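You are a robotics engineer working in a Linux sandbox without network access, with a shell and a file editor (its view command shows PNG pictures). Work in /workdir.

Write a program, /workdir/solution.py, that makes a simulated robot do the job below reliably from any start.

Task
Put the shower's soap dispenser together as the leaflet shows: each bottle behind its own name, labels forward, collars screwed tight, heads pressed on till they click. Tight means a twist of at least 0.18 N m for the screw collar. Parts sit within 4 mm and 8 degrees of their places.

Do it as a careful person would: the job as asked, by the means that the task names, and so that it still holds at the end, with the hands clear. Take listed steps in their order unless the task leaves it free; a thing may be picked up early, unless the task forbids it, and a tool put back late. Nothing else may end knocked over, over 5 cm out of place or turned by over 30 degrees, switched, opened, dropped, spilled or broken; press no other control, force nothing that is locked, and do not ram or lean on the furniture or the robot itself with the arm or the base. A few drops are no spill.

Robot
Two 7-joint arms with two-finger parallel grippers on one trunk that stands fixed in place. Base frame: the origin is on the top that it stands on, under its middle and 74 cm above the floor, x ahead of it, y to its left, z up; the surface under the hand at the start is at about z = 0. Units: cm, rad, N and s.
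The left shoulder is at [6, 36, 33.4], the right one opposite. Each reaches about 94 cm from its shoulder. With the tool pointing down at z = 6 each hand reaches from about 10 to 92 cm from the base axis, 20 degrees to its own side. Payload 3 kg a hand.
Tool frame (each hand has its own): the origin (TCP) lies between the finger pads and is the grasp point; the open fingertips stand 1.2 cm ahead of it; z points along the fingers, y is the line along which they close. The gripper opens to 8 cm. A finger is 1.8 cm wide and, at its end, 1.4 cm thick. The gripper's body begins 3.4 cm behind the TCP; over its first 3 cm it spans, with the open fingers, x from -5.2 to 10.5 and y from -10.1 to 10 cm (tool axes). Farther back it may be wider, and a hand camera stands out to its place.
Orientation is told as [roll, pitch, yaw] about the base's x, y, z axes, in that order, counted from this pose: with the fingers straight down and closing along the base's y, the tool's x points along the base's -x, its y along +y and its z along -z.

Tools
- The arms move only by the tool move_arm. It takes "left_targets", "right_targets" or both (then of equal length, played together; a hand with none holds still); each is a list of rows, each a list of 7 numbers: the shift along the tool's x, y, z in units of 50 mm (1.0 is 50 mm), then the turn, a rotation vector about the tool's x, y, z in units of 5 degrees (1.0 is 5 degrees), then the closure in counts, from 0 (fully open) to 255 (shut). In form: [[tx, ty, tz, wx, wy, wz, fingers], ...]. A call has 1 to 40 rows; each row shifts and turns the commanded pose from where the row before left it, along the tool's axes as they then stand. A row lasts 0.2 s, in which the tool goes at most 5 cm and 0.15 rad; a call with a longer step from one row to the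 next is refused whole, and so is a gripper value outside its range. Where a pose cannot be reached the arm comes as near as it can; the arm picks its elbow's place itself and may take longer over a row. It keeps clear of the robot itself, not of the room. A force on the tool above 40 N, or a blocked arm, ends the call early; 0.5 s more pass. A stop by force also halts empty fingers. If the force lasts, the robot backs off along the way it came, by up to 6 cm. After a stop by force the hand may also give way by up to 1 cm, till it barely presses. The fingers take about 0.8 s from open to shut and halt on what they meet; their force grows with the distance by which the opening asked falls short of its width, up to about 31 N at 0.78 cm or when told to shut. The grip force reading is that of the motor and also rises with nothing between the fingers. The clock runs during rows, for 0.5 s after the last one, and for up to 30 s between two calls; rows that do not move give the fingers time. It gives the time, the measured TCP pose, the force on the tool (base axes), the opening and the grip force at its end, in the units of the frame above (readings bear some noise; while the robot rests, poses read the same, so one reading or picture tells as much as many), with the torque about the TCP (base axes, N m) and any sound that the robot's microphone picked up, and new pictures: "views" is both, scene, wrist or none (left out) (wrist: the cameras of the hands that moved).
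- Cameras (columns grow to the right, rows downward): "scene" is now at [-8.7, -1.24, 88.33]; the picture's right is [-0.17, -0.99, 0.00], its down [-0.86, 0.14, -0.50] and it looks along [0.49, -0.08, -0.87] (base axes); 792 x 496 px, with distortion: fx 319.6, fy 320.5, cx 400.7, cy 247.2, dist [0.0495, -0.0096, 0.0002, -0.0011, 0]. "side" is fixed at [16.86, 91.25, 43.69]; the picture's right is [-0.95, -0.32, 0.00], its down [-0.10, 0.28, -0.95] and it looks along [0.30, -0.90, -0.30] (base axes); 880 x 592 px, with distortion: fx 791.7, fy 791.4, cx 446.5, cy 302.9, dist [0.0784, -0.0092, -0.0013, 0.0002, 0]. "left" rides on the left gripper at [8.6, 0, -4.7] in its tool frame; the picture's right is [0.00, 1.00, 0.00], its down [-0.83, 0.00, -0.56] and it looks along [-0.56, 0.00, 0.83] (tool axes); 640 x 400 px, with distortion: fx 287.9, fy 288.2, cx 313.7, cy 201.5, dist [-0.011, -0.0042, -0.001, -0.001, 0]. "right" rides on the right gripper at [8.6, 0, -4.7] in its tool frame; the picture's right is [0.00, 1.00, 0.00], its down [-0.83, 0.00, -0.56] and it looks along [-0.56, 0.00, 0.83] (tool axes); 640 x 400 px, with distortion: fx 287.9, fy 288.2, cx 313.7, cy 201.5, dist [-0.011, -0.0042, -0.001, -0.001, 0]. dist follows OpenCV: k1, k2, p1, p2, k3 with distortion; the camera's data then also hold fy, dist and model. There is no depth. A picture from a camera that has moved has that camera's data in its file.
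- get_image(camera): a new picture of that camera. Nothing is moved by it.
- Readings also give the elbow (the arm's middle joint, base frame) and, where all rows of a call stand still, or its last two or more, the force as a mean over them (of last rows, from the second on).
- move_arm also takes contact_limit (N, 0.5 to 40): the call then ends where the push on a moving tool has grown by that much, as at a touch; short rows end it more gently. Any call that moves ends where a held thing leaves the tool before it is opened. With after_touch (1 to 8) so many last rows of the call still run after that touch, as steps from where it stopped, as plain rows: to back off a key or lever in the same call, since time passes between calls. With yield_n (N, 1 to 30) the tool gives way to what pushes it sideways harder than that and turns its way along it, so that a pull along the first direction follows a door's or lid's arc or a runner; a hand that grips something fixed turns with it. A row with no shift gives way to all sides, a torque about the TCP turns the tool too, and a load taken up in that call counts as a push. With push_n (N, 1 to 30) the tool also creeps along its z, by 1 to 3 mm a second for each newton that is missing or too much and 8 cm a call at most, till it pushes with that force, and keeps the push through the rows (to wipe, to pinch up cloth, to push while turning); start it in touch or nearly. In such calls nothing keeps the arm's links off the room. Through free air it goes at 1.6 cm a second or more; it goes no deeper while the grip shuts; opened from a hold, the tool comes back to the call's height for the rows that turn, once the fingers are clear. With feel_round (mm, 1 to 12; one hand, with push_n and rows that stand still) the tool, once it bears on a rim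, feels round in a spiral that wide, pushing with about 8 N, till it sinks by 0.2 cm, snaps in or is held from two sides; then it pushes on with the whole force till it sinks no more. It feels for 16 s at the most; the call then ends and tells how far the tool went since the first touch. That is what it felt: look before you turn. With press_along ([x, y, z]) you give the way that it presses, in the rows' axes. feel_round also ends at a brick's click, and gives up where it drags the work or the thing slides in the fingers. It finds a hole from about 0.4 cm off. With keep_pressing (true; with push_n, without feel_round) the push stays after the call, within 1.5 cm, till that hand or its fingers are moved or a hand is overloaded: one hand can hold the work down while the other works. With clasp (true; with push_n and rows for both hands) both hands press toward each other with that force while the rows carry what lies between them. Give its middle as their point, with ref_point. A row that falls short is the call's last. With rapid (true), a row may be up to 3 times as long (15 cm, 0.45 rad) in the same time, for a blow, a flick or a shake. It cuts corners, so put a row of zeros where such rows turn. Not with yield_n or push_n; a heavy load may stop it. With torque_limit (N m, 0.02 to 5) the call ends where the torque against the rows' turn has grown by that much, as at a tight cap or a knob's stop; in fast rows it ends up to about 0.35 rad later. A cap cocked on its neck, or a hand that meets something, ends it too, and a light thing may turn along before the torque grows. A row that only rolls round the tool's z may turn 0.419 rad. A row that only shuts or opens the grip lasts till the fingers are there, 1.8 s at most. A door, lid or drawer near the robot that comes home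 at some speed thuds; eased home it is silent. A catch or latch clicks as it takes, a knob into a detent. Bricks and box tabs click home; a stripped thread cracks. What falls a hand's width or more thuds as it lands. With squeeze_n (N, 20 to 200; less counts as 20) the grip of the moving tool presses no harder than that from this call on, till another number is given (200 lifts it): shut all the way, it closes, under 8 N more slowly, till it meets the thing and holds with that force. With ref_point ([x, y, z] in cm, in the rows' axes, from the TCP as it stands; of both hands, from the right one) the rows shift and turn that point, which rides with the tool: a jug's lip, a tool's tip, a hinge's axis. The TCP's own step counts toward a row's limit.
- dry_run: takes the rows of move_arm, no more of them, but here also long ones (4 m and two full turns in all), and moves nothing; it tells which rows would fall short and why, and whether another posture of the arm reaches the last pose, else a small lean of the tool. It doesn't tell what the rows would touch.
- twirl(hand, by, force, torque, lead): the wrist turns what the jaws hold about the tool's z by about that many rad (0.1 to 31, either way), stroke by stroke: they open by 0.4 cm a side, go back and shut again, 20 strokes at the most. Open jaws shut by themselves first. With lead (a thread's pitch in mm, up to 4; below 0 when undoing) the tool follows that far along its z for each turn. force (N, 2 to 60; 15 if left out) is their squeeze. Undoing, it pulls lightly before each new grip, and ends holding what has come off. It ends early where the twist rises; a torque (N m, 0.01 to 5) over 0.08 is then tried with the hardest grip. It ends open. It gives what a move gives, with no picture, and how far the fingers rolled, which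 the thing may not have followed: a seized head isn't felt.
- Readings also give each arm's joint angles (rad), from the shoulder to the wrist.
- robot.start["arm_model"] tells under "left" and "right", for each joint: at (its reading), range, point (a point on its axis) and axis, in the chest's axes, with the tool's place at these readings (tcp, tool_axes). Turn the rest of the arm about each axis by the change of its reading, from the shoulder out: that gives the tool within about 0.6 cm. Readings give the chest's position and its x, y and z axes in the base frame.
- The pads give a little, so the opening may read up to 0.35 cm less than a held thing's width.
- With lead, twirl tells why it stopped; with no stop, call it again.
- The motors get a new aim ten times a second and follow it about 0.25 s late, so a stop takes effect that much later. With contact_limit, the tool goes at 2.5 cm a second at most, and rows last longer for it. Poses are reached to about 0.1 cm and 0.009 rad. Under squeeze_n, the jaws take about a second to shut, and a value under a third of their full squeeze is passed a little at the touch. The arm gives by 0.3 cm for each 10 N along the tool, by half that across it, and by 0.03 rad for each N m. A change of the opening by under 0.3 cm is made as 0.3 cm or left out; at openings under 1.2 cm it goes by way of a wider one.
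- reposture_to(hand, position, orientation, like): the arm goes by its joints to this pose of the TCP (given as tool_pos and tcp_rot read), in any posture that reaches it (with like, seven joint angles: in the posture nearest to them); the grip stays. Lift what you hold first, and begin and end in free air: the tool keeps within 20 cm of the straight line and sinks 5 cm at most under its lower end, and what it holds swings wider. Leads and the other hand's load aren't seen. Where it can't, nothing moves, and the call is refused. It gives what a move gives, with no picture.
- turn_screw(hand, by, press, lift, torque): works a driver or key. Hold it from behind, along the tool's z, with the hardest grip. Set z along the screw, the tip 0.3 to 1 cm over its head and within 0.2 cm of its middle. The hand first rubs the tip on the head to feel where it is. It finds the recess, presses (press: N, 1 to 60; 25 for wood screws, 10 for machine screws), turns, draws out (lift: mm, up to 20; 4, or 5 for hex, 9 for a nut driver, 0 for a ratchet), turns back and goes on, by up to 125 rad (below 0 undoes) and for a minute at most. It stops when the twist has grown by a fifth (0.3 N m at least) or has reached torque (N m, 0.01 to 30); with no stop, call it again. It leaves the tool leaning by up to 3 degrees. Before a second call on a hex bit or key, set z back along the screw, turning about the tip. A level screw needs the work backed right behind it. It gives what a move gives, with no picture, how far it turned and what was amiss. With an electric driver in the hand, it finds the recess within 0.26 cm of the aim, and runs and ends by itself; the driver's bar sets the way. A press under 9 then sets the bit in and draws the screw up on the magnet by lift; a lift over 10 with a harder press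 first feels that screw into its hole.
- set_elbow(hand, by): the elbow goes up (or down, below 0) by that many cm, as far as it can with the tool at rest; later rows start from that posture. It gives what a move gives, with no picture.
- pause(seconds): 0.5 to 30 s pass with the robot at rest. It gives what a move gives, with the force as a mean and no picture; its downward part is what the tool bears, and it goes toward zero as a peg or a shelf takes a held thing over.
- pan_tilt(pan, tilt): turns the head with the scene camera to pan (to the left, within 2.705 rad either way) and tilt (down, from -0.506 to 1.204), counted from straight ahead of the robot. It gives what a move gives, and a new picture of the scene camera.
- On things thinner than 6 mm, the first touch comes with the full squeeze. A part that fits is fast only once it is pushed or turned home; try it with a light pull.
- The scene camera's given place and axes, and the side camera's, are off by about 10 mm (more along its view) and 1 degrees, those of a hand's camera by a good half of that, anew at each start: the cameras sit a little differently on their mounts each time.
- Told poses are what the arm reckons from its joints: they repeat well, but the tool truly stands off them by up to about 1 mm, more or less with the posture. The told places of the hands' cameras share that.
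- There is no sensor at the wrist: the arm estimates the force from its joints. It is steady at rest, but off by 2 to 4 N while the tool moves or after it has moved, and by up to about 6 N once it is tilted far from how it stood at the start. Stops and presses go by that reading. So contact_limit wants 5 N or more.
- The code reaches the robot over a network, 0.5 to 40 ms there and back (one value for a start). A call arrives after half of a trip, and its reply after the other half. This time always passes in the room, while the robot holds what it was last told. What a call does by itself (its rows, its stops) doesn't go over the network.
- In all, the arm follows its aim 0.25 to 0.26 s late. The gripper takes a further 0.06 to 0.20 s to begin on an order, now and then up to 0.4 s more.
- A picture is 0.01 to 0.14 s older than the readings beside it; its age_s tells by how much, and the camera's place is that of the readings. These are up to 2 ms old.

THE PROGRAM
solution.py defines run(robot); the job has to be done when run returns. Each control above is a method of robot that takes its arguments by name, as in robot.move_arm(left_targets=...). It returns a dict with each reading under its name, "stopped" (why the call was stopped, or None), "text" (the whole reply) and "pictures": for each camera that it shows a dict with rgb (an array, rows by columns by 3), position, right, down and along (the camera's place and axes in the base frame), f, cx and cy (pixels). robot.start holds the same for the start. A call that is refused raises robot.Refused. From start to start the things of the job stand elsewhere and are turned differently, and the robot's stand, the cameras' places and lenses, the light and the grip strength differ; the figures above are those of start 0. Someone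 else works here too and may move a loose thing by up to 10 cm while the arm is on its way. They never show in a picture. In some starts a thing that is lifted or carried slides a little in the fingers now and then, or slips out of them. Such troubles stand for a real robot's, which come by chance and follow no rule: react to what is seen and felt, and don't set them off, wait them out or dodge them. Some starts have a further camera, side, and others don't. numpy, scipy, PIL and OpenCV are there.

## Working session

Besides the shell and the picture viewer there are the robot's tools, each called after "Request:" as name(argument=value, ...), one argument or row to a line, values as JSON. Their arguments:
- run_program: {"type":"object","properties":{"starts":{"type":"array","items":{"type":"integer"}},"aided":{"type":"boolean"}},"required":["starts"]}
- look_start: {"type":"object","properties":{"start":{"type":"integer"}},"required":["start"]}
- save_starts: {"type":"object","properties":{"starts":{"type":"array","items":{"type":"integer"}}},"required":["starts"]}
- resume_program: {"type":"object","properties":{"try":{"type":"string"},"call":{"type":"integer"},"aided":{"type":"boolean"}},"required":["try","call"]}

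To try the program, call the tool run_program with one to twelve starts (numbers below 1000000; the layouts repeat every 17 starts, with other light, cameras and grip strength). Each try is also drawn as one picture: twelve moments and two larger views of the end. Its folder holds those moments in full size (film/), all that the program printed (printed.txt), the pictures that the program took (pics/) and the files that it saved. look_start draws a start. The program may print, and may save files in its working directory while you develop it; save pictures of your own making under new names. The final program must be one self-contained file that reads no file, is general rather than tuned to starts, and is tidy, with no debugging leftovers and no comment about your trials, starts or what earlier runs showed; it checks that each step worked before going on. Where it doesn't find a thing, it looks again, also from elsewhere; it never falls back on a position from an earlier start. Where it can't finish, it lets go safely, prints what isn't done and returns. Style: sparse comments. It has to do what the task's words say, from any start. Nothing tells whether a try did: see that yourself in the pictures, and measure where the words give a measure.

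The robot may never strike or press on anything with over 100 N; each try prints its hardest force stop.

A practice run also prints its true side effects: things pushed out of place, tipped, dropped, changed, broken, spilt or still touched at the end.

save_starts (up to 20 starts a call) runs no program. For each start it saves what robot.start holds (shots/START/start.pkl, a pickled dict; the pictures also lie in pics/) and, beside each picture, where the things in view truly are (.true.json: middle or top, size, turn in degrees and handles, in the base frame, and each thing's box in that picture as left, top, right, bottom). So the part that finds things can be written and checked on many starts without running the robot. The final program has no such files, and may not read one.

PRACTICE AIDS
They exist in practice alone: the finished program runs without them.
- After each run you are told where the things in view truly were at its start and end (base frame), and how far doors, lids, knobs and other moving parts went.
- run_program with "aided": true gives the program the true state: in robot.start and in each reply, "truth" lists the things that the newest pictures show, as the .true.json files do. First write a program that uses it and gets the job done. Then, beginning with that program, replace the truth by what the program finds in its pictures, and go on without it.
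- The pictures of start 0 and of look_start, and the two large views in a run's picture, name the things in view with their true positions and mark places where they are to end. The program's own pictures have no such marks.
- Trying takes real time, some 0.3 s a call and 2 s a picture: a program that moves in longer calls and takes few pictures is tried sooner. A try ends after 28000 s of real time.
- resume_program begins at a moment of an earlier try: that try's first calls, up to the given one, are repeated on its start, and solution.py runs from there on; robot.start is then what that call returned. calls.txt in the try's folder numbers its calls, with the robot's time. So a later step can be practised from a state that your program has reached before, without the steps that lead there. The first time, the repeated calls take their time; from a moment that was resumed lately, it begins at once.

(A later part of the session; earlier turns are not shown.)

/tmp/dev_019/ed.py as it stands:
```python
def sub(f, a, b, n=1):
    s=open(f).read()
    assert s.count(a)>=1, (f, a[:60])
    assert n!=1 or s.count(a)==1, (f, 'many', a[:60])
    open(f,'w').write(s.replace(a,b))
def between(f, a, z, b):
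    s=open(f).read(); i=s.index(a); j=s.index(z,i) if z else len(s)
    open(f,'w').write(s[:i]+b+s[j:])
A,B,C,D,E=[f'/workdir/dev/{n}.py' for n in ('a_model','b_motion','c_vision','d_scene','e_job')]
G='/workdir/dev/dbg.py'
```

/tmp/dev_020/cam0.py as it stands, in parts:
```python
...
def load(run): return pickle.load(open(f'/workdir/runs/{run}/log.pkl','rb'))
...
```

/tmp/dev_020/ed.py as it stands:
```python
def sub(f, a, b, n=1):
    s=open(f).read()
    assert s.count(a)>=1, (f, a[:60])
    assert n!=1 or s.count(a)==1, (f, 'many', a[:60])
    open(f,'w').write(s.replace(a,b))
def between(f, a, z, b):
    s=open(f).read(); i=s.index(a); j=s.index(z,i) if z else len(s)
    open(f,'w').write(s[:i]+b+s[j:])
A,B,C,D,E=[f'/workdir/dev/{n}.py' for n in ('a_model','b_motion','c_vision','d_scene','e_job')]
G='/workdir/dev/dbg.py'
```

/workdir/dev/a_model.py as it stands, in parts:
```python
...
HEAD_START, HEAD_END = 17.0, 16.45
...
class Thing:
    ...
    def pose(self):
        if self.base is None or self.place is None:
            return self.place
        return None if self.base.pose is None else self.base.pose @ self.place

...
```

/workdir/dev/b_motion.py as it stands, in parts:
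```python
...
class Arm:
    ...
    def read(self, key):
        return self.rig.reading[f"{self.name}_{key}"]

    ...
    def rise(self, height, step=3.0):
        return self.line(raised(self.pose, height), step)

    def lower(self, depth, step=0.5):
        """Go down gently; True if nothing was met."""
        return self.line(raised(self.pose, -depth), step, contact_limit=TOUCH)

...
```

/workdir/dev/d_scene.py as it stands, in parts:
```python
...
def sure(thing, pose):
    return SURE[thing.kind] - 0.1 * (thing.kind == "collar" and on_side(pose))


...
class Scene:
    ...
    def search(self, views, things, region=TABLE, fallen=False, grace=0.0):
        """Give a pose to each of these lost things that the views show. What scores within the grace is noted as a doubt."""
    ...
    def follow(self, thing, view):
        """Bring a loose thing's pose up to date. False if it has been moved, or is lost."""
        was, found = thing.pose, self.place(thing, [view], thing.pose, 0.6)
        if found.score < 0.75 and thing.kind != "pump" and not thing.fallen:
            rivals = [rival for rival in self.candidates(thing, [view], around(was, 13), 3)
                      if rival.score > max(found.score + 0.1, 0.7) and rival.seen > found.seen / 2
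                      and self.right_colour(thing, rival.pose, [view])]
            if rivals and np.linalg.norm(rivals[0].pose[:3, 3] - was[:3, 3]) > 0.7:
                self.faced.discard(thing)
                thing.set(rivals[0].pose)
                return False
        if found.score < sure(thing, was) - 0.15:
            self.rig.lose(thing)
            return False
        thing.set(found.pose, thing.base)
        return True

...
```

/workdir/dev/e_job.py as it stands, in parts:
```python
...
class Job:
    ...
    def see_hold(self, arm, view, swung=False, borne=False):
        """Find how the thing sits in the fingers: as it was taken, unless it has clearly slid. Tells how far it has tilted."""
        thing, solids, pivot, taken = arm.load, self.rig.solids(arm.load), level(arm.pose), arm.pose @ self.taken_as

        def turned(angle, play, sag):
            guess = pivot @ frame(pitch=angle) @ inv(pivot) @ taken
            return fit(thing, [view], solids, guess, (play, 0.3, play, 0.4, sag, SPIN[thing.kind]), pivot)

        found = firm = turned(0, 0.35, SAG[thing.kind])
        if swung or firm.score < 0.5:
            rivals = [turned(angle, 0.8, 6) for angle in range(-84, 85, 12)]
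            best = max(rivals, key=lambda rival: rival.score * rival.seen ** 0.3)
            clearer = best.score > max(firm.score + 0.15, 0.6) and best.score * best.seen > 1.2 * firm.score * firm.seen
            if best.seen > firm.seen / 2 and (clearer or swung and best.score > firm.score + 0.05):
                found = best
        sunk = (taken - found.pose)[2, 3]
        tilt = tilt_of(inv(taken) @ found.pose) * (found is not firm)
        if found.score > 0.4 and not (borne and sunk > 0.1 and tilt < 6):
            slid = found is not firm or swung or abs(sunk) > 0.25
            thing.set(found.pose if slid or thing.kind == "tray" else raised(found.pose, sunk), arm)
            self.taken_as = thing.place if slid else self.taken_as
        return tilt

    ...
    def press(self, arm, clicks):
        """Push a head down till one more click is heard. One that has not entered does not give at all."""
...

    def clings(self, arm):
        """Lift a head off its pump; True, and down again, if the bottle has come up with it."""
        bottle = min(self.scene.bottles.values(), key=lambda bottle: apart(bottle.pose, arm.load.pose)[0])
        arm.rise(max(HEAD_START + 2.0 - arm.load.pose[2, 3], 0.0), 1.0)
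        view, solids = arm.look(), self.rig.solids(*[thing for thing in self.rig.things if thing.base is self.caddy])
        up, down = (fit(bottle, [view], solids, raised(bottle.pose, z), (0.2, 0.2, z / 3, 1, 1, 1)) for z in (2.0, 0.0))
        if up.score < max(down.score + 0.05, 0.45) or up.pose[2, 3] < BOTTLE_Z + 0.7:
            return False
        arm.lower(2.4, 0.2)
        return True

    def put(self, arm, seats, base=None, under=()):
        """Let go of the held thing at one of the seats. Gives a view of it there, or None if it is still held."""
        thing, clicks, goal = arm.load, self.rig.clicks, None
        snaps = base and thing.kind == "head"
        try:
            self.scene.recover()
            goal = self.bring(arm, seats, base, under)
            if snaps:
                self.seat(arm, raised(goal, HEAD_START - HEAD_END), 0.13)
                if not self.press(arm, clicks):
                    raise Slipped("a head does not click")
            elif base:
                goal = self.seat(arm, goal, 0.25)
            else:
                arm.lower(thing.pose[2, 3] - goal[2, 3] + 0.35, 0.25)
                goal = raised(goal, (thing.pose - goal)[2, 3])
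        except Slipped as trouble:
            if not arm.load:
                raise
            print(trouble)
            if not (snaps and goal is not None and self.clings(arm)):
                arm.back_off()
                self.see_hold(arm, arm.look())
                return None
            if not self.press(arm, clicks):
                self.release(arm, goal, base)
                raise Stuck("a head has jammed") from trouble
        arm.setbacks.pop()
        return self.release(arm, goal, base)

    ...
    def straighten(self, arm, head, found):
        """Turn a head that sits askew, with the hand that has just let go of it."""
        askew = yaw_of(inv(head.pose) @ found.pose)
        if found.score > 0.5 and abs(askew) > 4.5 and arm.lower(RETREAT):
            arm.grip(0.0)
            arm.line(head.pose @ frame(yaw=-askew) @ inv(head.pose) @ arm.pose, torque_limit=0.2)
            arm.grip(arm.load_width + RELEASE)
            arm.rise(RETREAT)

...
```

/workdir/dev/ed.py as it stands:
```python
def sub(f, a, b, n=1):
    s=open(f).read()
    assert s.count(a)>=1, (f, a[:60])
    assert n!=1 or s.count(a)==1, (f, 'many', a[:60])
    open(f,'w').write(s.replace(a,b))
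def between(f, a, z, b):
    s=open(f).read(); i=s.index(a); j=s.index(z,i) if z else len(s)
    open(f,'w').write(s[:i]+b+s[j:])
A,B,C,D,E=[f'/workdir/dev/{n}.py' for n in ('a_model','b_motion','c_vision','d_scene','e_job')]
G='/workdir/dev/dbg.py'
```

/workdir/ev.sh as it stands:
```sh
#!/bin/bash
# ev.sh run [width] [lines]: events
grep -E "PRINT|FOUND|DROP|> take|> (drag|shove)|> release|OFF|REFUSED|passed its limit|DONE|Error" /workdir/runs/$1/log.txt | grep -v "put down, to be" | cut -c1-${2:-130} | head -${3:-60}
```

```bash
cd /workdir && sed -n 120,200p dev/dbg.py; grep -n "" runs/046_start94/log.txt | awk -F'[][]' '{split($2,a," "); if (a[1]>1000 && a[1]<1085) print}' | cut -c1-170 | tail -60; cat dev/show.py
```

```text
                        if any(a.load for a in self.rig.arms): raise
                        for x in sc.lost(): self.rig.things.remove(x)
                if kind=='bottle': under=t
                if kind=='pump': pump=t
            log('COLUMN DONE')
        Job.run=one
    if resume:
        rn,n,code=resume;RL=pickle.load(open(f'/workdir/runs/{rn}/log.pkl','rb'));st=pickle.load(open(f'/workdir/shots/{int(rn.split("start")[1])%17}/start.pkl','rb'))
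        def again(self):
            sc=self.scene;e=RL[n];rig=self.rig
            for a in rig.arms: a.fix=[x for x in RL[:n+1] if x['hand']==a.name][-1]['fix'];a.closure=int(255*(1-min(a.width,8)/8))
            if len(e['things'])<len(rig.things): rig.things.remove(sc.leaflet)
            for t,(k,c,p,b) in zip(rig.things,e['things']): t.set(p)
            for t,(k,c,p,b) in zip(rig.things,e['things']):
                if b=='Thing': t.set(p,sc.stand if k=='pump' and p[2,3]<12.6 else sc.caddy)
            sc.order=list(g['COLOURS']);sc.faced=set(b for b in sc.bottles.values() if b.pose is not None and not b.fallen)
            exec(code,dict(g,self=self,sc=sc,rig=rig,log=log));log('RESUME DONE')
        Job.run=again
    def run(robot):
        if resume:
            for k in st: robot.start.setdefault(k,st[k])
            robot.start['pictures']=st['pictures']
        S['f']=open('log.txt','w');S['n']=0;t0=time.process_time()
        def pr(*a):
            log('PRINT',*a)
            if 'ot done' in str(a[0]): builtins.print(*a)
        g['print']=pr
        try: inner(robot)
        except Exception: log(traceback.format_exc());builtins.print(traceback.format_exc()[-900:])
        finally:
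            log('cpu',round(time.process_time()-t0));pickle.dump(looks,open('log.pkl','wb'))
    return run
267:[1000.8 c465]     v115 follow head s0.00 n99 moved 0.01/0.0 err 6.00 -2.30 0.00 yaw -3.8 tilt 0/0.0
268:[1000.8 c465] PRINT the head is not where it was
269:[1000.8 c465] > take head left cost 4.4 at [ 14.4 -11.6   0. ] lean 15 tilt 0 rel 15 w 2.15 direct True
270:[1007.3 c470]     v116 follow head s0.99 n55 moved 0.04/0.7 err 0.03 0.11 0.00 yaw -0.9 tilt 0/0.0
271:[1011.2 c474]     v117 follow head s0.96 n97 moved 0.08/0.4 err 0.07 0.05 0.00 yaw -0.5 tilt 0/0.0
272:[1016.5 c478] > put 1
273:[1023.6 c482]     v118 turned head s1.00 n88 moved 0.06/0.9 err 0.05 0.12 0.06 yaw -0.1 tilt 0/0.4
274:[1023.6 c482]     v118 follow caddy s0.88 n271 moved 0.07/0.5 err 0.05 0.03 0.00 yaw 0.3 tilt 0/0.0
275:[1023.6 c482]     v118 see_part collar s0.97 n40 moved 0.09/0.0 err 0.10 0.17 -0.05 yaw 0.3 tilt 0/0.0
276:[1023.6 c482]     v118 see_part pump s0.00 n0 moved 0.00/0.0 err 0.10 0.17 -0.00 yaw 0.3 tilt 0/0.0
277:[1025.6 c484]     v119 turned head s1.00 n88 moved 0.07/0.9 err 0.06 0.14 0.05 yaw -0.6 tilt 0/0.3
278:[1025.6 c484]     v119 follow caddy s0.84 n239 moved 0.03/0.0 err 0.07 0.05 0.00 yaw 0.3 tilt 0/0.0
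279:[1025.6 c484]     v119 see_part collar s0.99 n38 moved 0.02/0.0 err 0.09 0.19 -0.05 yaw 0.3 tilt 0/0.0
280:[1025.6 c484]     v119 see_part pump s0.00 n0 moved 0.00/0.0 err 0.09 0.19 -0.00 yaw 0.3 tilt 0/0.0
281:[1028.0 c486]     v120 turned head s1.00 n87 moved 0.06/0.9 err 0.02 0.05 0.02 yaw -0.5 tilt 0/0.2
282:[1028.0 c486]     v120 follow caddy s0.85 n198 moved 0.13/0.0 err 0.06 0.19 0.00 yaw 0.3 tilt 0/0.0
283:[1028.0 c486]     v120 see_part collar s0.82 n84 moved 0.19/0.0 err 0.06 0.13 -0.05 yaw 0.3 tilt 0/0.0
284:[1028.0 c486]     v120 see_part pump s1.00 n34 moved 0.08/0.0 err -0.01 0.08 -0.00 yaw 0.3 tilt 0/0.0
285:[1031.6 c488]   lowered head z 17.14 short 0.21 F [-0.9, 0.9, 3.2]
286:[1032.5 c489]     v121 turned head s0.99 n87 moved 0.06/0.9 err 0.02 0.09 0.08 yaw 0.0 tilt 0/0.2
287:[1035.3 c492]   lowered head z 17.12 short 0.18 F [-0.3, 1.4, 2.6]
288:[1036.2 c493]   push z 17.02 F [-0.8, 2.2, 5.6]
289:[1037.1 c494]   push z 16.96 F [-2.2, 3.0, 10.3]
290:[1038.0 c495]   push z 16.88 F [-2.5, 3.3, 13.7]
291:[1038.9 c496]   push z 16.82 F [-2.9, 4.1, 16.2]
292:[1039.8 c497]   push z 16.65 F [-2.3, 3.5, 18.9]
293:[1040.7 c498]   push z 16.33 F [-2.4, 2.8, 17.2]
294:[1041.6 c499]    move_arm left stopped: None heard: snap [47.57, 6.92, 17.92] [-3.0, 3.8, 20.5] 2.11
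295:[1041.6 c499]   push z 16.19 F [-3.0, 3.8, 20.5]
296:[1042.7 c500]   push z 16.18 F [-0.3, 2.3, 9.6]
297:[1042.7 c500] > release tcp z 17.91 over seat -0.27 tilt 0 floor 16.4
298:[1046.1 c503]     v122 <genexpr> head s0.84 n82 moved 0.16/0.2 err 0.08 0.09 0.43 yaw -0.5 tilt 6/0.0
299:[1046.1 c503]     v122 <genexpr> head s0.09 n127 moved 0.07/0.0 err -0.05 -0.03 5.75 yaw -0.5 tilt 6/0.1
300:[1046.1 c503]     v122 inspect head s0.85 n82 moved 0.11/1.4 err 0.03 0.10 0.45 yaw 0.8 tilt 6/0.0
301:[1046.1 c503]     v122 inspect head s0.87 n82 moved 0.13/1.2 err 0.05 0.12 0.38 yaw 0.4 tilt 6/0.4
302:[1046.1 c503] > take head right cost 13.1 at [ 15.2 -20.3   0. ] lean 45 tilt 0 rel 45 w 2.15 direct True
303:[1059.0 c509]     v123 follow head s0.92 n54 moved 0.17/0.9 err -0.07 -0.02 0.00 yaw 0.6 tilt 0/0.0
304:[1063.3 c513]     v124 follow head s0.87 n82 moved 0.08/1.0 err -0.02 0.04 0.00 yaw -0.3 tilt 0/0.0
305:[1068.7 c517] > put 1
306:[1073.6 c520]     v125 turned head s0.64 n47 moved 0.06/0.0 err -0.01 -0.05 0.01 yaw 0.3 tilt 0/0.1
307:[1073.6 c520]     v125 follow caddy s0.88 n139 moved 0.24/0.0 err -0.06 -0.03 0.00 yaw 0.3 tilt 0/0.0
308:[1073.6 c520]     v125 see_part collar s0.70 n36 moved 0.08/0.0 err -0.00 0.03 -0.05 yaw 0.3 tilt 0/0.0
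309:[1073.6 c520]     v125 see_part pump s0.00 n0 moved 0.00/0.0 err 0.10 0.03 -0.00 yaw 0.3 tilt 0/0.0
310:[1075.5 c522]     v126 turned head s0.60 n44 moved 0.07/0.5 err -0.05 -0.08 -0.01 yaw -0.2 tilt 0/0.1
311:[1075.5 c522]     v126 follow caddy s0.87 n145 moved 0.00/0.0 err -0.06 -0.02 0.00 yaw 0.3 tilt 0/0.0
312:[1075.5 c522]     v126 see_part collar s0.78 n38 moved 0.02/0.0 err -0.02 0.03 -0.05 yaw 0.3 tilt 0/0.0
313:[1075.5 c522]     v126 see_part pump s0.97 n9 moved 0.09/0.0 err -0.01 0.00 -0.00 yaw 0.3 tilt 0/0.0
314:[1077.7 c524]     v127 turned head s0.58 n38 moved 0.10/0.5 err 0.01 -0.10 0.03 yaw 0.0 tilt 1/0.5
315:[1077.7 c524]     v127 follow caddy s0.67 n160 moved 0.04/0.1 err -0.07 -0.06 0.00 yaw 0.2 tilt 0/0.0
316:[1077.7 c524]     v127 see_part collar s0.99 n58 moved 0.02/0.0 err -0.05 -0.02 -0.05 yaw 0.2 tilt 0/0.0
317:[1077.7 c524]     v127 see_part pump s1.00 n24 moved 0.07/0.0 err -0.01 -0.00 -0.00 yaw 0.2 tilt 0/0.0
318:[1081.4 c526]    move_arm right stopped:  row 7 (right hand): TOUCH heard: None [55.1, 6.19, 18.87] [0.1, -2.5, 1.4] 2.11
319:[1081.4 c526]   lowered head z 17.09 short 0.16 F [0.1, -2.5, 1.4]
320:[1082.3 c527]   push z 17.05 F [-0.4, -2.7, 4.6]
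321:[1083.2 c528]   push z 16.97 F [0.4, -3.2, 6.9]
322:[1084.2 c529]   push z 16.88 F [-1.7, -4.5, 9.1]
"""show.py run:view[:x,y,w,h] ... -> v/a.png with the fits of that look"""
from lib import *
load_parts(globals(),'a_model','b_motion','c_vision','d_scene','e_job')
LOGS={}
def look(run,n):
    if run not in LOGS: LOGS[run]=pickle.load(open(glob.glob(f'/workdir/runs/{run}/log.pkl')[0],'rb'))
    e=LOGS[run][n];a=FakeArm(e['hand']);a.fix=e['fix'];a.width=e['reply'][e['hand']+'_width'];v=View(e['pic'],a);T=[]
    for k,c,p,b in e['things']:
        t=Thing(k,c);t.set(p);t.b=b;T.append(t)
    return v,T,e
def mine(T,kind,colour,pose):
    return min((t for t in T if t.kind==kind and t.colour==colour and t.pose is not None),key=lambda t:np.linalg.norm((t.pose-pose)[:3,3]))
if __name__=='__main__':
    ims=[]
    for a in sys.argv[1:]:
        run,n,*box=a.split(':');v,T,e=look(run,int(n));items=[]
        for k,c,guess,doubt,pivot,pose,score in e['fits']:
            t=mine(T,k,c,guess);items.append((t,pose,[s for u in T if u is not t for s in u.solids()]))
        x,y,w=map(int,box[0].split(',')) if box else (0,0,640);sc=max(1,round(640/w))
        im=draw(globals(),v,items,sc)[y*sc:(y+w*5//8)*sc,x*sc:(x+w)*sc];ims.append(cv2.resize(im,(640,400)))
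    sheet(ims,'/workdir/v/a.png',2 if len(ims)<5 else 3)
```

```bash
cd /workdir/dev && python show.py 046_start94:125 046_start94:127 046_start94:128 046_start94:143 && python - <<'E'
import pickle
L=pickle.load(open('/workdir/runs/046_start94/log.pkl','rb'))
for n in (122,125,126,127,128,129,132,140,143):
    print(n,[(u['centre'],u['yaw'],u['tilt']) for u in L[n]['reply'].get('truth',[]) if 'head' in u['name']], L[n]['reply'][L[n]['hand']+'_tcp_rot'])
E
```

```text
122 [([26.7, 12.7, 0.8], 143.0, 92), ([47.3, 5.3, 17.3], -5.0, 6), ([16.3, -21.3, 1.1], 54.0, 0)] [-0.003, 0.271, 1.457]
125 [([26.7, 12.7, 0.8], 143.0, 92), ([47.3, 5.3, 17.3], -5.0, 6), ([55.1, 4.9, 23.5], -6.0, 0)] [0.002, 0.78, -1.145]
126 [([26.7, 12.7, 0.8], 143.0, 92), ([47.3, 5.3, 17.3], -5.0, 6), ([55.1, 4.7, 23.5], -6.0, 0)] [0.002, 0.78, -1.145]
127 [([26.7, 12.7, 0.8], 143.0, 92), ([47.3, 5.3, 17.3], -5.0, 6), ([56.5, 2.1, 20.3], -6.0, 1)] [-0.006, 0.789, -1.148]
128 [([26.7, 12.7, 0.8], 143.0, 92), ([47.3, 5.3, 17.4], -5.0, 5), ([55.0, 4.7, 17.5], -5.0, 0)] [0.003, 0.778, -1.133]
129 [([26.7, 12.7, 0.8], 143.0, 92), ([47.3, 5.3, 17.4], -5.0, 5), ([55.3, 4.6, 17.5], 6.0, 0)] [0.017, -0.318, -2.037]
132 [([28.0, 0.0, 14.8], 59.0, 17), ([47.3, 5.3, 17.4], -5.0, 5), ([55.3, 4.6, 17.5], 6.0, 0)] [0.009, 0.996, 1.227]
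140 [([62.8, 3.8, 23.5], -6.0, 0), ([47.3, 5.3, 17.4], -5.0, 5), ([55.3, 4.6, 17.5], 6.0, 0)] [0.0, 0.258, 1.213]
143 [([62.9, 3.9, 17.4], -5.0, 3), ([47.3, 5.3, 17.4], -5.0, 5), ([55.3, 4.6, 17.5], 6.0, 0)] [-0.005, 0.263, 1.218]
```

View /workdir/v/a.png

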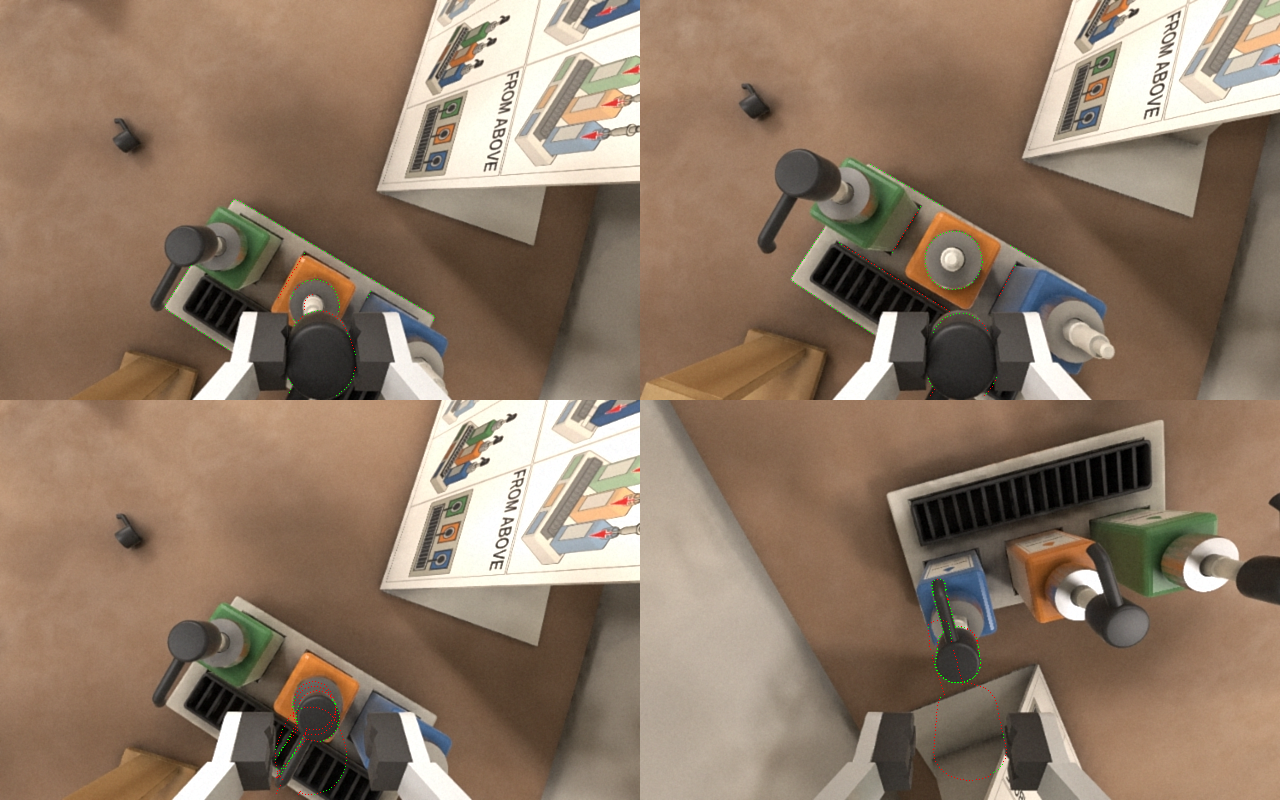

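```bash
cd /workdir/dev && cat > t81.py <<'E'
import re,glob
rows=[]
for f in sorted(glob.glob('/workdir/runs/0[2-4]*/log.txt')):
    L=open(f).read().split('\n');last=None
    for i,l in enumerate(L):
        m=re.search(r'v(\d+) inspect head s([\d.]+) n(\d+) moved ([\d.]+)/([\d.]+) err (\S+) (\S+) (\S+) yaw (\S+) tilt (\d+)/',l)
        if m and m[1]!=last:
            last=m[1];rows.append((f.split('/')[3],int(m[1]),float(m[2]),int(m[3]),float(m[5]),float(m[9]),int(m[10]),float(m[8])))
print(len(rows))
import numpy as np
print('moved pct',np.percentile([r[4] for r in rows],[50,80,90,95,100]))
print('tilt hist',np.bincount([r[6] for r in rows]))
for r in rows:
    if r[4]>3 or abs(r[5])>3 or r[6]>4 or r[2]<.6: print(r)
E
python t81.py
```

```text
94
moved pct [ 0.3    0.6    0.9    1.335 10.8  ]
tilt hist [75 13  3  2  0  0  1]
('027_start37', 128, 0.56, 89, 0.2, -2.6, 0, -0.04)
('028_start40', 154, 0.89, 82, 6.1, 0.6, 0, 0.05)
('046_start94', 122, 0.85, 82, 1.4, 0.8, 6, 0.45)
('046_start94', 128, 0.5, 68, 10.8, -11.6, 0, -0.05)
```

```bash
cd /workdir && grep -n "passed its limit" runs/046_start66/log.txt | head -3; n=$(grep -n "> take collar" runs/046_start66/log.txt | tail -1 | cut -d: -f1); sed -n "$n,\$p" runs/046_start66/log.txt | cut -c1-150 | head -90
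```

```text
339:[ 875.5 c609]    move_arm left stopped:  row 4 (left hand): the force on the tool passed its limit at 47 N (the readings are from  heard: None [57.26, -16.99, 13.89] [-2.3, 0.1, 0.9] 3.3
344:[ 883.6 c613]    move_arm left stopped:  row 4 (left hand): the force on the tool passed its limit at 44 N (the readings are from  heard: None [57.17, -17.04, 13.06] [0.5, 0.5, 0.9] 3.3
[ 559.3 c322] > take collar left cost 2.4 at [ 29.5 -12.3   0. ] lean 0 tilt 0 rel 0 w 3.35 direct True
[ 580.6 c331]     v78 follow collar s1.00 n65 moved 0.22/0.0 err 0.13 0.05 0.00 yaw 0.0 tilt 0/0.0
[ 585.0 c335]     v79 follow collar s1.00 n101 moved 0.09/0.0 err 0.17 -0.03 0.00 yaw 0.0 tilt 0/0.0
[ 589.7 c339] > put 24
[ 596.2 c343]     v80 turned collar s0.90 n115 moved 0.02/0.0 err 0.14 -0.08 -0.01 yaw 0.0 tilt 0/0.1
[ 596.2 c343]     v80 follow caddy s0.84 n223 moved 0.09/1.0 err -0.01 0.08 0.00 yaw 0.1 tilt 0/0.0
[ 596.2 c343]     v80 see_part green bottle s0.54 n87 moved 0.09/0.0 err -0.01 0.09 -0.00 yaw 0.1 tilt 0/0.0
[ 598.3 c345]     v81 turned collar s0.90 n115 moved 0.06/0.0 err 0.13 -0.12 -0.01 yaw 0.2 tilt 0/0.2
[ 598.3 c345]     v81 follow caddy s0.96 n191 moved 0.04/0.1 err 0.00 0.12 0.00 yaw 0.0 tilt 0/0.0
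[ 598.3 c345]     v81 see_part green bottle s0.58 n86 moved 0.07/0.0 err 0.02 0.07 -0.00 yaw 0.0 tilt 0/0.0
[ 600.4 c347]     v82 turned collar s0.90 n115 moved 0.08/0.0 err 0.14 -0.12 -0.02 yaw 0.2 tilt 0/0.2
[ 600.4 c347]     v82 follow caddy s0.96 n192 moved 0.01/0.0 err 0.00 0.13 0.00 yaw 0.0 tilt 0/0.0
[ 600.4 c347]     v82 see_part green bottle s0.55 n86 moved 0.02/0.0 err 0.04 0.06 -0.00 yaw 0.0 tilt 0/0.0
[ 606.0 c350]    move_arm left stopped:  row 7 (left hand): TOUCH heard: None [30.69, 3.43, 14.91] [0.7, -1.9, 0.9] 3.3
[ 606.0 c350]   lowered collar z 13.16 short 0.59 F [0.7, -1.9, 0.9]
[ 606.9 c351]     v83 turned collar s0.93 n83 moved 0.35/0.0 err 0.15 0.02 0.11 yaw -0.3 tilt 1/0.4
[ 610.3 c354]    move_arm left stopped:  row 7 (left hand): TOUCH heard: None [30.57, 3.51, 14.94] [-0.6, -1.7, 0.5] 3.3
[ 610.3 c354]   lowered collar z 13.19 short 0.62 F [-0.6, -1.7, 0.5]
[ 611.2 c355]     v84 turned collar s0.96 n85 moved 0.32/0.0 err 0.00 -0.00 0.18 yaw 0.2 tilt 1/0.1
[ 614.7 c358]    move_arm left stopped:  row 7 (left hand): TOUCH heard: None [30.8, 3.31, 14.89] [-0.4, -0.7, -0.6] 3.3
[ 614.7 c358]   lowered collar z 13.14 short 0.57 F [-0.4, -0.7, -0.6]
[ 615.6 c359]     v85 turned collar s0.95 n83 moved 0.32/0.0 err 0.07 -0.02 0.11 yaw 0.2 tilt 0/0.2
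[ 619.0 c362]    move_arm left stopped:  row 7 (left hand): TOUCH heard: None [30.57, 3.33, 14.91] [1.4, -1.0, 1.0] 3.26
[ 619.0 c362]   lowered collar z 13.16 short 0.59 F [1.4, -1.0, 1.0]
[ 620.7 c363]     v86 turned collar s0.95 n84 moved 0.37/0.0 err 0.09 -0.00 0.12 yaw -0.3 tilt 1/0.1
[ 624.1 c366]    move_arm left stopped:  row 7 (left hand): TOUCH heard: None [30.82, 3.42, 14.9] [-1.1, -1.0, -0.9] 3.26
[ 624.1 c366]   lowered collar z 13.15 short 0.57 F [-1.1, -1.0, -0.9]
[ 625.0 c367]     v87 turned collar s0.96 n81 moved 0.35/0.0 err 0.05 -0.07 0.10 yaw -0.0 tilt 0/0.4
[ 628.3 c370]    move_arm left stopped:  row 6 (left hand): TOUCH heard: None [30.66, 3.26, 14.91] [0.4, -1.7, -1.2] 3.26
[ 628.3 c370]   lowered collar z 13.16 short 0.59 F [0.4, -1.7, -1.2]
[ 629.2 c371]     v88 turned collar s0.94 n81 moved 0.37/0.0 err 0.13 -0.04 0.10 yaw 0.1 tilt 0/0.3
[ 632.7 c374]    move_arm left stopped:  row 7 (left hand): TOUCH heard: None [30.68, 3.49, 14.94] [0.1, -1.8, 0.4] 3.26
[ 632.7 c374]   lowered collar z 13.19 short 0.62 F [0.1, -1.8, 0.4]
[ 633.6 c375]     v89 turned collar s0.97 n84 moved 0.37/0.0 err 0.05 -0.00 0.18 yaw 0.2 tilt 1/0.2
[ 637.0 c378]    move_arm left stopped:  row 7 (left hand): TOUCH heard: None [30.6, 3.43, 14.94] [0.0, -0.5, 0.6] 3.26
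[ 637.0 c378]   lowered collar z 13.19 short 0.62 F [0.0, -0.5, 0.6]
[ 637.9 c379]     v90 turned collar s0.94 n83 moved 0.37/0.0 err -0.01 0.04 0.14 yaw 0.1 tilt 1/0.2
[ 641.3 c382]    move_arm left stopped:  row 7 (left hand): TOUCH heard: None [30.48, 3.55, 14.97] [0.6, -1.6, 0.2] 3.26
[ 641.3 c382]   lowered collar z 13.22 short 0.65 F [0.6, -1.6, 0.2]
[ 642.2 c383]     v91 turned collar s0.95 n87 moved 0.36/0.0 err 0.02 0.05 0.24 yaw -0.3 tilt 2/0.2
[ 645.7 c386]    move_arm left stopped:  row 7 (left hand): TOUCH heard: None [30.9, 3.28, 14.91] [0.8, -1.1, 2.2] 3.26
[ 645.7 c386]   lowered collar z 13.16 short 0.59 F [0.8, -1.1, 2.2]
[ 646.6 c387]     v92 turned collar s0.96 n70 moved 0.37/0.0 err 0.15 -0.05 0.09 yaw -0.2 tilt 0/0.1
[ 649.8 c390]    move_arm left stopped:  row 6 (left hand): TOUCH heard: None [30.38, 3.29, 15.01] [0.2, 0.2, 0.6] 3.26
[ 649.8 c390]   lowered collar z 13.26 short 0.69 F [0.2, 0.2, 0.6]
[ 650.7 c391]     v93 turned collar s0.90 n87 moved 0.38/0.0 err 0.06 0.05 0.23 yaw 0.2 tilt 2/0.6
[ 654.3 c394]    move_arm left stopped:  row 8 (left hand): TOUCH heard: None [30.87, 3.44, 14.91] [-0.4, -2.2, 1.3] 3.26
[ 654.3 c394]   lowered collar z 13.16 short 0.58 F [-0.4, -2.2, 1.3]
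[ 655.2 c395]     v94 turned collar s0.94 n77 moved 0.37/0.0 err 0.12 -0.06 0.13 yaw 0.2 tilt 0/0.4
[ 658.5 c398]    move_arm left stopped:  row 7 (left hand): TOUCH heard: None [30.65, 3.14, 14.89] [0.2, -1.3, 0.1] 3.26
[ 658.5 c398]   lowered collar z 13.14 short 0.57 F [0.2, -1.3, 0.1]
[ 659.5 c399]     v95 turned collar s0.91 n76 moved 0.40/0.0 err 0.05 0.06 0.11 yaw -0.3 tilt 1/0.5
[ 662.8 c402]    move_arm left stopped:  row 6 (left hand): TOUCH heard: None [30.7, 3.62, 14.94] [1.4, -0.5, -0.3] 3.26
[ 662.8 c402]   lowered collar z 13.19 short 0.61 F [1.4, -0.5, -0.3]
[ 663.7 c403]     v96 turned collar s0.94 n86 moved 0.37/0.0 err -0.02 0.10 0.17 yaw 0.2 tilt 2/0.6
[ 664.5 c404] PRINT the collar does not go into its place
[ 666.8 c406]     v97 turned collar s0.67 n113 moved 0.35/0.0 err -0.02 0.09 0.17 yaw 0.2 tilt 1/0.5
[ 666.8 c406] > put 24
[ 673.0 c410]     v98 turned collar s0.55 n112 moved 0.02/0.0 err 0.09 0.04 0.18 yaw -0.2 tilt 1/0.3
[ 673.0 c410]     v98 see_part green bottle s0.15 n83 moved 0.04/0.0 err 0.07 0.05 -5.80 yaw 75.0 tilt 1/0.0
[ 675.3 c412]     v99 turned collar s0.58 n112 moved 0.03/0.0 err -0.02 -0.03 0.15 yaw -0.3 tilt 2/0.2
[ 675.3 c412]     v99 see_part green bottle s0.16 n83 moved 0.03/0.0 err 0.06 0.15 -5.80 yaw 75.0 tilt 2/0.0
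[ 677.4 c414]     v100 turned collar s0.54 n112 moved 0.04/0.0 err 0.09 0.08 0.19 yaw 0.2 tilt 2/0.1
[ 677.4 c414]     v100 see_part green bottle s0.15 n84 moved 0.03/0.0 err 0.10 0.16 -5.60 yaw 75.0 tilt 2/0.0
[ 680.9 c416]    move_arm left stopped:  row 8 (left hand): TOUCH heard: None [30.55, 3.27, 17.5] [-0.1, -2.0, 1.6] 3.26
[ 681.8 c417]     v101 turned collar s0.59 n112 moved 0.06/0.0 err 0.07 0.01 0.18 yaw 0.2 tilt 1/0.2
[ 684.5 c420]    move_arm left stopped:  row 4 (left hand): TOUCH heard: None [30.63, 3.41, 17.53] [-0.4, 0.5, 1.7] 3.26
[ 685.4 c421]     v102 turned collar s0.61 n112 moved 0.06/0.0 err 0.05 0.05 0.11 yaw -0.3 tilt 1/0.4
[ 688.2 c424]    move_arm left stopped:  row 4 (left hand): TOUCH heard: None [30.5, 3.19, 17.51] [-0.8, -0.3, 0.4] 3.26
[ 689.2 c425]     v103 turned collar s0.61 n112 moved 0.08/0.0 err 0.04 0.03 0.07 yaw 0.2 tilt 1/0.4
[ 691.9 c428]    move_arm left stopped:  row 4 (left hand): TOUCH heard: None [30.47, 3.43, 17.52] [1.2, -1.2, -1.4] 3.26
[ 692.9 c429]     v104 turned collar s0.62 n111 moved 0.06/0.0 err -0.03 -0.07 0.11 yaw -0.3 tilt 1/0.1
[ 695.6 c432]    move_arm left stopped:  row 4 (left hand): TOUCH heard: None [30.6, 3.21, 17.52] [-0.8, 0.4, 0.7] 3.26
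[ 696.6 c433]     v105 turned collar s0.63 n111 moved 0.06/0.0 err 0.01 0.02 0.11 yaw 0.2 tilt 0/0.1
[ 699.4 c436]    move_arm left stopped:  row 4 (left hand): TOUCH heard: None [30.37, 3.26, 17.47] [-1.1, -1.5, -1.8] 3.26
[ 700.3 c437]     v106 turned collar s0.62 n111 moved 0.08/0.0 err -0.04 0.00 0.06 yaw -0.1 tilt 0/0.3
[ 703.0 c440]    move_arm left stopped:  row 4 (left hand): TOUCH heard: None [30.68, 3.33, 17.49] [1.0, -0.5, 0.5] 3.26
[ 703.9 c441]     v107 turned collar s0.62 n111 moved 0.10/0.0 err -0.03 -0.06 0.06 yaw -0.1 tilt 0/0.3
[ 706.7 c444]    move_arm left stopped:  row 4 (left hand): TOUCH heard: None [30.6, 3.31, 17.49] [0.4, -1.3, -0.5] 3.26
[ 707.6 c445]     v108 turned collar s0.62 n111 moved 0.07/0.0 err -0.01 -0.09 0.07 yaw -0.1 tilt 1/0.2
[ 710.5 c448]    move_arm left stopped:  row 4 (left hand): TOUCH heard: None [30.67, 3.65, 17.48] [0.1, -1.1, 1.7] 3.26
[ 711.4 c449]     v109 turned collar s0.61 n111 moved 0.08/0.0 err -0.04 -0.03 0.15 yaw 0.3 tilt 1/0.5
[ 714.2 c452]    move_arm left stopped:  row 4 (left hand): TOUCH heard: None [30.46, 3.07, 17.5] [0.0, 0.4, -0.3] 3.26
[ 715.1 c453]     v110 turned collar s0.63 n111 moved 0.09/0.0 err -0.03 -0.05 0.05 yaw -0.2 tilt 0/0.3
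[ 718.0 c456]    move_arm left stopped:  row 4 (left hand): TOUCH heard: None [30.38, 3.51, 17.51] [1.2, -0.1, 0.8] 3.26
[ 718.9 c457]     v111 turned collar s0.59 n111 moved 0.08/0.0 err -0.04 -0.08 0.08 yaw 0.3 tilt 1/0.2
[ 721.6 c460]    move_arm left stopped:  row 4 (left hand): TOUCH heard: None [30.77, 3.05, 17.52] [0.4, -0.6, -0.2] 3.26
[ 722.5 c461]     v112 turned collar s0.63 n111 moved 0.09/0.0 err -0.04 -0.06 0.06 yaw -0.2 tilt 0/0.3
[ 725.3 c464]    move_arm left stopped:  row 4 (left hand): TOUCH heard: None [30.31, 3.28, 17.49] [-0.7, -1.3, 1.1] 3.26
[ 726.2 c465]     v113 turned collar s0.60 n111 moved 0.08/0.0 err -0.02 -0.02 0.05 yaw -0.2 tilt 1/0.2
```

```bash
cd /workdir/dev && python - <<'E'
from ed import *
sub(E,'''        if found.score > 0.4 and not (borne and sunk > 0.1 and tilt < 6):
''','''        unlikely = borne and sunk > 0.1 and tilt < 6 and (sunk < 0.25 or found.score < 0.8)
        if found.score > 0.4 and not unlikely:
''')
sub(E,'''    def clings(self, arm):
        """Lift a head off its pump; True, and down again, if the bottle has come up with it."""''','''    def clings(self, arm, goal):
        """Lift the held part off its seat; True, and down again, if the bottle has come up with it."""''')
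sub(E,"arm.rise(max(HEAD_START + 2.0 - arm.load.pose[2, 3], 0.0), 1.0)","arm.rise(max((goal - arm.load.pose)[2, 3] + 2.4, 0.0), 1.0)")
sub(E,"arm.lower(2.4, 0.2)","arm.lower(2.5, 0.2)")
sub(E,"if not (snaps and goal is not None and self.clings(arm)):","if not (under and goal is not None and self.clings(arm, goal)):")
sub(E,'''            if not self.press(arm, clicks):
                self.release''','''            if snaps and not self.press(arm, clicks):
                self.release''')
sub(E,"if found.score > 0.5 and abs(askew) > 4.5","if found.score > 0.72 and abs(askew) > 4.5")
E
cd ..; grep -n -B6 -A8 "caddy is not where" runs/046_start86/log.txt | cut -c1-190 | head -60
```

```text
334-[1188.6 c565]     v133 turned head s0.88 n95 moved 0.05/0.4 err 0.07 -0.10 0.08 yaw 0.9 tilt 0/0.1
335-[1188.6 c565]     v133 follow caddy s0.91 n334 moved 0.04/0.0 err 0.06 -0.06 0.00 yaw -0.1 tilt 0/0.0
336-[1188.6 c565]     v133 see_part collar s0.73 n53 moved 0.02/0.0 err 0.06 -0.15 -0.05 yaw -0.1 tilt 0/0.0
337-[1188.6 c565]     v133 see_part pump s0.92 n32 moved 0.02/0.0 err 0.01 -0.09 -0.00 yaw -0.1 tilt 0/0.0
338-[1191.1 c567]     v134 turned head s0.86 n96 moved 0.07/0.4 err 0.01 -0.10 0.08 yaw 0.9 tilt 0/0.2
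339-[1191.1 c567]     v134 follow caddy s0.69 n105 moved 0.12/0.2 err 0.05 0.05 0.00 yaw 0.0 tilt 0/0.0
340:[1191.1 c567] PRINT the caddy is not where it was
341-[1192.8 c568]     v135 turned head s0.87 n96 moved 0.06/0.3 err 0.00 -0.10 0.08 yaw 0.8 tilt 0/0.2
342-[1192.8 c568] > put 432
343-[1197.5 c570]     v136 turned head s0.89 n97 moved 0.06/0.3 err 0.05 -0.13 0.03 yaw 0.7 tilt 0/0.0
344-[1199.8 c572]     v137 turned head s0.89 n95 moved 0.05/0.3 err -0.02 -0.10 0.05 yaw 0.3 tilt 0/0.1
345-[1204.8 c574]    move_arm left stopped:  row 16 (left hand): TOUCH heard: None [34.02, -1.61, 1.56] [-1.1, -1.0, -0.8] 2.09
346-[1204.8 c574]   lowered head z -0.01 short 0.30 F [-1.1, -1.0, -0.8]
347-[1204.8 c574] > release tcp z 1.56 over seat 0.00 tilt 0 floor -0.0
348-[1207.7 c577]     v138 <genexpr> head s0.99 n84 moved 0.08/0.1 err 0.06 -0.08 0.00 yaw 1.0 tilt 0/0.0
--
353-[1223.6 c584]     v139 follow head s0.91 n53 moved 0.15/0.7 err -0.01 0.05 0.00 yaw 0.2 tilt 0/0.0
354-[1227.8 c588]     v140 follow head s0.86 n97 moved 0.07/0.8 err -0.05 0.11 0.00 yaw -0.6 tilt 0/0.0
355-[1232.7 c592] > put 1
356-[1241.5 c596]     v141 turned head s0.97 n36 moved 0.02/0.1 err -0.00 -0.08 0.06 yaw -0.8 tilt 0/0.1
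357-[1241.5 c596]     v141 follow caddy s0.35 n181 moved 0.16/0.2 err 0.11 6.21 0.00 yaw 180.0 tilt 0/0.0
358-[1241.5 c596] > lose caddy [58.2 11.7  0. ]
359:[1241.5 c596] PRINT the caddy is not where it was
360-[1243.0 c597]     v142 turned head s0.97 n36 moved 0.01/0.1 err -0.00 -0.09 0.05 yaw -0.8 tilt 0/0.1
361-[1243.0 c597] > put 504
362-[1243.0 c597] > examine caddy [58.2 11.7  0. ] tilt 0
363-[1259.6 c604] > search 3 views ['caddy'][('dispenser caddy', [58.0, 5.6, 1.8], 179.0, 0)]
364-[1264.9 c606] > search 1 views ['caddy'][('dispenser caddy', [58.0, 5.6, 1.8], 179.0, 0)]
365-[1264.9 c606]   FOUND caddy centre [57.9  5.6  0. ] tilt 0
366-[1264.9 c606] > examine caddy [57.9  5.6  0. ] tilt 0
367-[1279.7 c612] > search 3 views ['caddy'][('dispenser caddy', [58.0, 5.6, 1.8], 179.0, 0)]
```

```bash
cd /workdir/dev && cat > t82.py <<'E'
import re,glob,numpy as np
rows=[];good={}
for f in sorted(glob.glob('/workdir/runs/0[2-4]*/log.txt')):
    L=open(f).read().split('\n')
    for i,l in enumerate(L):
        m=re.search(r'v(\d+) follow ([a-z ]+) s([\d.]+) n(\d+) moved ([\d.]+)/([\d.]+) err (\S+) (\S+) (\S+) yaw (\S+) tilt (\d+)/([\d.]+)',l)
        if not m: continue
        e=np.hypot(float(m[7]),float(m[8]));k=m[2].split()[-1]
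        nxt=[x for x in L[i+1:i+4] if 'PRINT' in x or '> lose' in x]
        alarm=bool(nxt) and ('not where' in ' '.join(nxt) or 'been moved' in ' '.join(nxt)) and nxt[0][:14]==l[:14]
        if float(m[12])>12: continue
        if e<.6 and not alarm: good.setdefault(k,[]).append(float(m[3]))
        if alarm and (float(m[3])<.75) or e>1: print(f.split('/')[3],m[1],m[2],'s',m[3],'n',m[4],'err %.1f'%e,'yaw',m[10],'ALARM' if alarm else '', 'lose' if any('> lose' in x for x in nxt) else '')
for k,v in good.items(): print(k,len(v),np.percentile(v,[0,1,5,50]).round(2))
E
python t82.py | cut -c1-100; sed -n 1,30p d_scene.py
```

```text
020_start14 16 tray s 0.14 n 438 err 6.8 yaw 0.2  lose
020_start14 87 head s 0.23 n 41 err 1.1 yaw 4.3  lose
024_start1 79 collar s 0.00 n 117 err 8.5 yaw 0.0 ALARM 
024_start11 179 stand s 0.07 n 202 err 4.0 yaw 3.5 ALARM lose
024_start15 56 stand s 0.03 n 198 err 10.2 yaw -78.1 ALARM lose
024_start17 28 orange bottle s 0.15 n 110 err 1.6 yaw -16.9  
024_start17 83 collar s 0.01 n 117 err 7.1 yaw 0.0 ALARM 
024_start6 158 head s 0.14 n 50 err 3.3 yaw -12.5  
028_start41 122 head s 0.01 n 89 err 9.9 yaw 2.9 ALARM lose
028_start44 20 tray s 0.01 n 512 err 10.1 yaw -0.9  lose
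028_start46 84 collar s 0.00 n 101 err 8.9 yaw 0.0 ALARM 
028_start50 117 head s 0.00 n 90 err 5.2 yaw -9.1 ALARM lose
045_start66 116 collar s 0.01 n 101 err 6.1 yaw 0.0 ALARM 
045_start70 24 tray s 0.01 n 502 err 5.8 yaw 0.6  lose
046_start86 134 caddy s 0.69 n 105 err 0.1 yaw 0.0 ALARM 
046_start86 141 caddy s 0.35 n 181 err 6.2 yaw 180.0 ALARM lose
046_start94 115 head s 0.00 n 99 err 6.4 yaw -3.8 ALARM 
bottle 569 [0.49 0.65 0.75 0.91]
tray 110 [0.55 0.55 0.59 0.68]
caddy 1574 [0.56 0.66 0.71 0.86]
pump 258 [0.43 0.45 0.5  0.86]
collar 259 [0.   0.62 0.96 1.  ]
head 317 [0.47 0.5  0.78 0.94]
stand 27 [0.35 0.37 0.42 0.57]


# ---------------------------------------------------------------- keeping track of the things

# The score from which a fit is believed, and how far off a first guess of the turn may be.
SURE = {"caddy": 0.55, "leaflet": 0.5, "stand": 0.5, "tray": 0.55, "bottle": 0.6, "pump": 0.5, "collar": 0.7, "head": 0.62}
SWING = {"caddy": 4, "leaflet": 5, "stand": 5, "tray": 5, "bottle": 12, "pump": 0, "collar": 0, "head": 20}
HUES = np.array([(-0.6, 1.2, -0.6), (0.35, -0.1, -0.25), (-0.6, -0.2, 0.8)])
SPOTS = [(22, 20), (48, 20), (22, -20), (48, -20)]
MORE_SPOTS = [(35, 0), (18, 0), (55, 0), (35, 38), (35, -38), (58, 38), (58, -38), (20, -45), (20, 45)]


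def sure(thing, pose):
    return SURE[thing.kind] - 0.1 * (thing.kind == "collar" and on_side(pose))


def merit(found):
    return found.score * found.seen ** 0.15


def around(pose, reach):
    x, y = pose[:2, 3]
    return max(x - reach, TABLE[0]), min(x + reach, TABLE[1]), max(y - reach, TABLE[2]), min(y + reach, TABLE[3])


class Scene:
    def __init__(self, rig):
        self.rig, self.faced, self.decoys, self.doubts = rig, set(), [], []
        self.caddy, self.leaflet, self.stand, self.tray = map(Thing, ("caddy", "leaflet", "stand", "tray"))
        self.bottles = {colour: Thing("bottle", colour) for colour in COLOURS}
```

```bash
cd /workdir/dev && python - <<'E'
from ed import *
sub(D,'''        if found.score < 0.75 and thing.kind != "pump" and not thing.fallen:''','''        if found.score < sure(thing, was) and thing.kind in ("tray", "bottle", "collar", "head") and not thing.fallen:''')
sub(D,"rival.score > max(found.score + 0.1, 0.7)","rival.score > max(found.score + 0.2, 0.7)")
E
cd ..; ./ev.sh 046_start86 150 70 | sed -n 14,70p
```

```text
[ 474.8 c263] > release tcp z 15.63 over seat -0.01 tilt 0 floor 2.4
[ 478.1 c266] > take pump left cost 2.9 at [ 50.9 -19.3  12.2] lean 0 tilt 0 rel 0 w 1.12 direct True
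[ 528.8 c294] > release tcp z 15.56 over seat 0.01 tilt 0 floor 2.4
[ 533.0 c297] > take pump right cost 2.9 at [ 48.1 -14.3  12.2] lean 0 tilt 0 rel 0 w 1.12 direct True
[ 580.1 c324] > release tcp z 15.64 over seat 0.04 tilt 0 floor 2.4
[ 583.1 c327] > take collar left cost 2.4 at [ 37.7 -12.5   0. ] lean 0 tilt 0 rel 0 w 3.35 direct True
[ 630.5 c355] > release tcp z 14.39 over seat 0.00 tilt 0 floor 12.7
[ 737.2 c371] > take collar left cost 2.9 at [26.9  1.9  0. ] lean 15 tilt 0 rel 15 w 3.35 direct True
[ 772.7 c396] > release tcp z 14.48 over seat 0.04 tilt 0 floor 12.7
[ 889.1 c412] > take collar left cost 2.2 at [ 34.6 -22.8   0. ] lean 0 tilt 0 rel 0 w 3.35 direct True
[ 927.9 c438] > release tcp z 14.38 over seat 0.01 tilt 0 floor 12.7
[1044.0 c454] > take head left cost 2.6 at [ 28.9 -10.    0. ] lean 0 tilt 0 rel 0 w 2.15 direct True
[1087.8 c484] > release tcp z 17.97 over seat -0.06 tilt 0 floor 16.4
[1091.1 c487] > take head left cost 2.6 at [32.8 -4.9  0. ] lean 0 tilt 0 rel 0 w 2.15 direct True
[1157.5 c544] > release tcp z 17.85 over seat 0.00 tilt 0 floor 16.4
[1161.0 c547] > take head left cost 2.8 at [ 16.7 -12.2   0. ] lean 0 tilt 0 rel 0 w 2.15 direct True
[1191.1 c567] PRINT the caddy is not where it was
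[1204.8 c574] > release tcp z 1.56 over seat 0.00 tilt 0 floor -0.0
[1207.7 c577] > take head right cost 6.1 at [34.  -1.6  0. ] lean 15 tilt 0 rel 15 w 2.15 direct True
[1241.5 c596] PRINT the caddy is not where it was
[1264.9 c606]   FOUND caddy centre [57.9  5.6  0. ] tilt 0
[1350.2 c641]   FOUND caddy centre [58.9 30.5  0. ] tilt 0
[1384.5 c657] PRINT the head has slipped out of the right hand
[1389.9 c662]   FOUND head centre [43.1  4.5  1.1] tilt 90
[1407.1 c672]   FOUND head centre [43.1  4.5  1.1] tilt 90
[1407.1 c672] > shove head [42.1  5.   1.1]
[1437.1 c679]   OFF right [2.2  0.33] [37.1 10.3  3.6] [ 1.175  0.618 -0.187  2.166 -0.482  0.326  1.74 ]
[1438.8 c681] PRINT no hand could take the head from where it was
[1454.0 c690]   FOUND head centre [43.6  4.3  1.1] tilt 90
[1454.0 c690] > shove head [42.7  4.8  1.1]
[1495.3 c702]   OFF left [2.04 0.58] [36.3 -0.2  3.6] [ 0.756  0.531  0.206  2.279 -1.037  0.744 -0.485]
[1497.0 c704] PRINT no hand could take the head from where it was
[1516.6 c718]   FOUND head centre [43.8  4.4  1.1] tilt 90
[1516.6 c718] > shove head [42.9  4.9  1.1]
[1557.0 c729]   OFF right [2.23 0.46] [36.4  1.1  3.7] [ 1.189  0.611 -0.098  2.171 -0.944  0.904 -0.45 ]
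[1558.7 c731] PRINT no hand could take the head from where it was
[1577.2 c744]   FOUND head centre [42.1  6.7  0. ] tilt 0
[1577.2 c744] > take head left cost 8.1 at [42.1  6.7  0. ] lean 15 tilt 0 rel -15 w 2.15 direct True
[1633.5 c776] > release tcp z 18.12 over seat -0.03 tilt 0 floor 16.4
```

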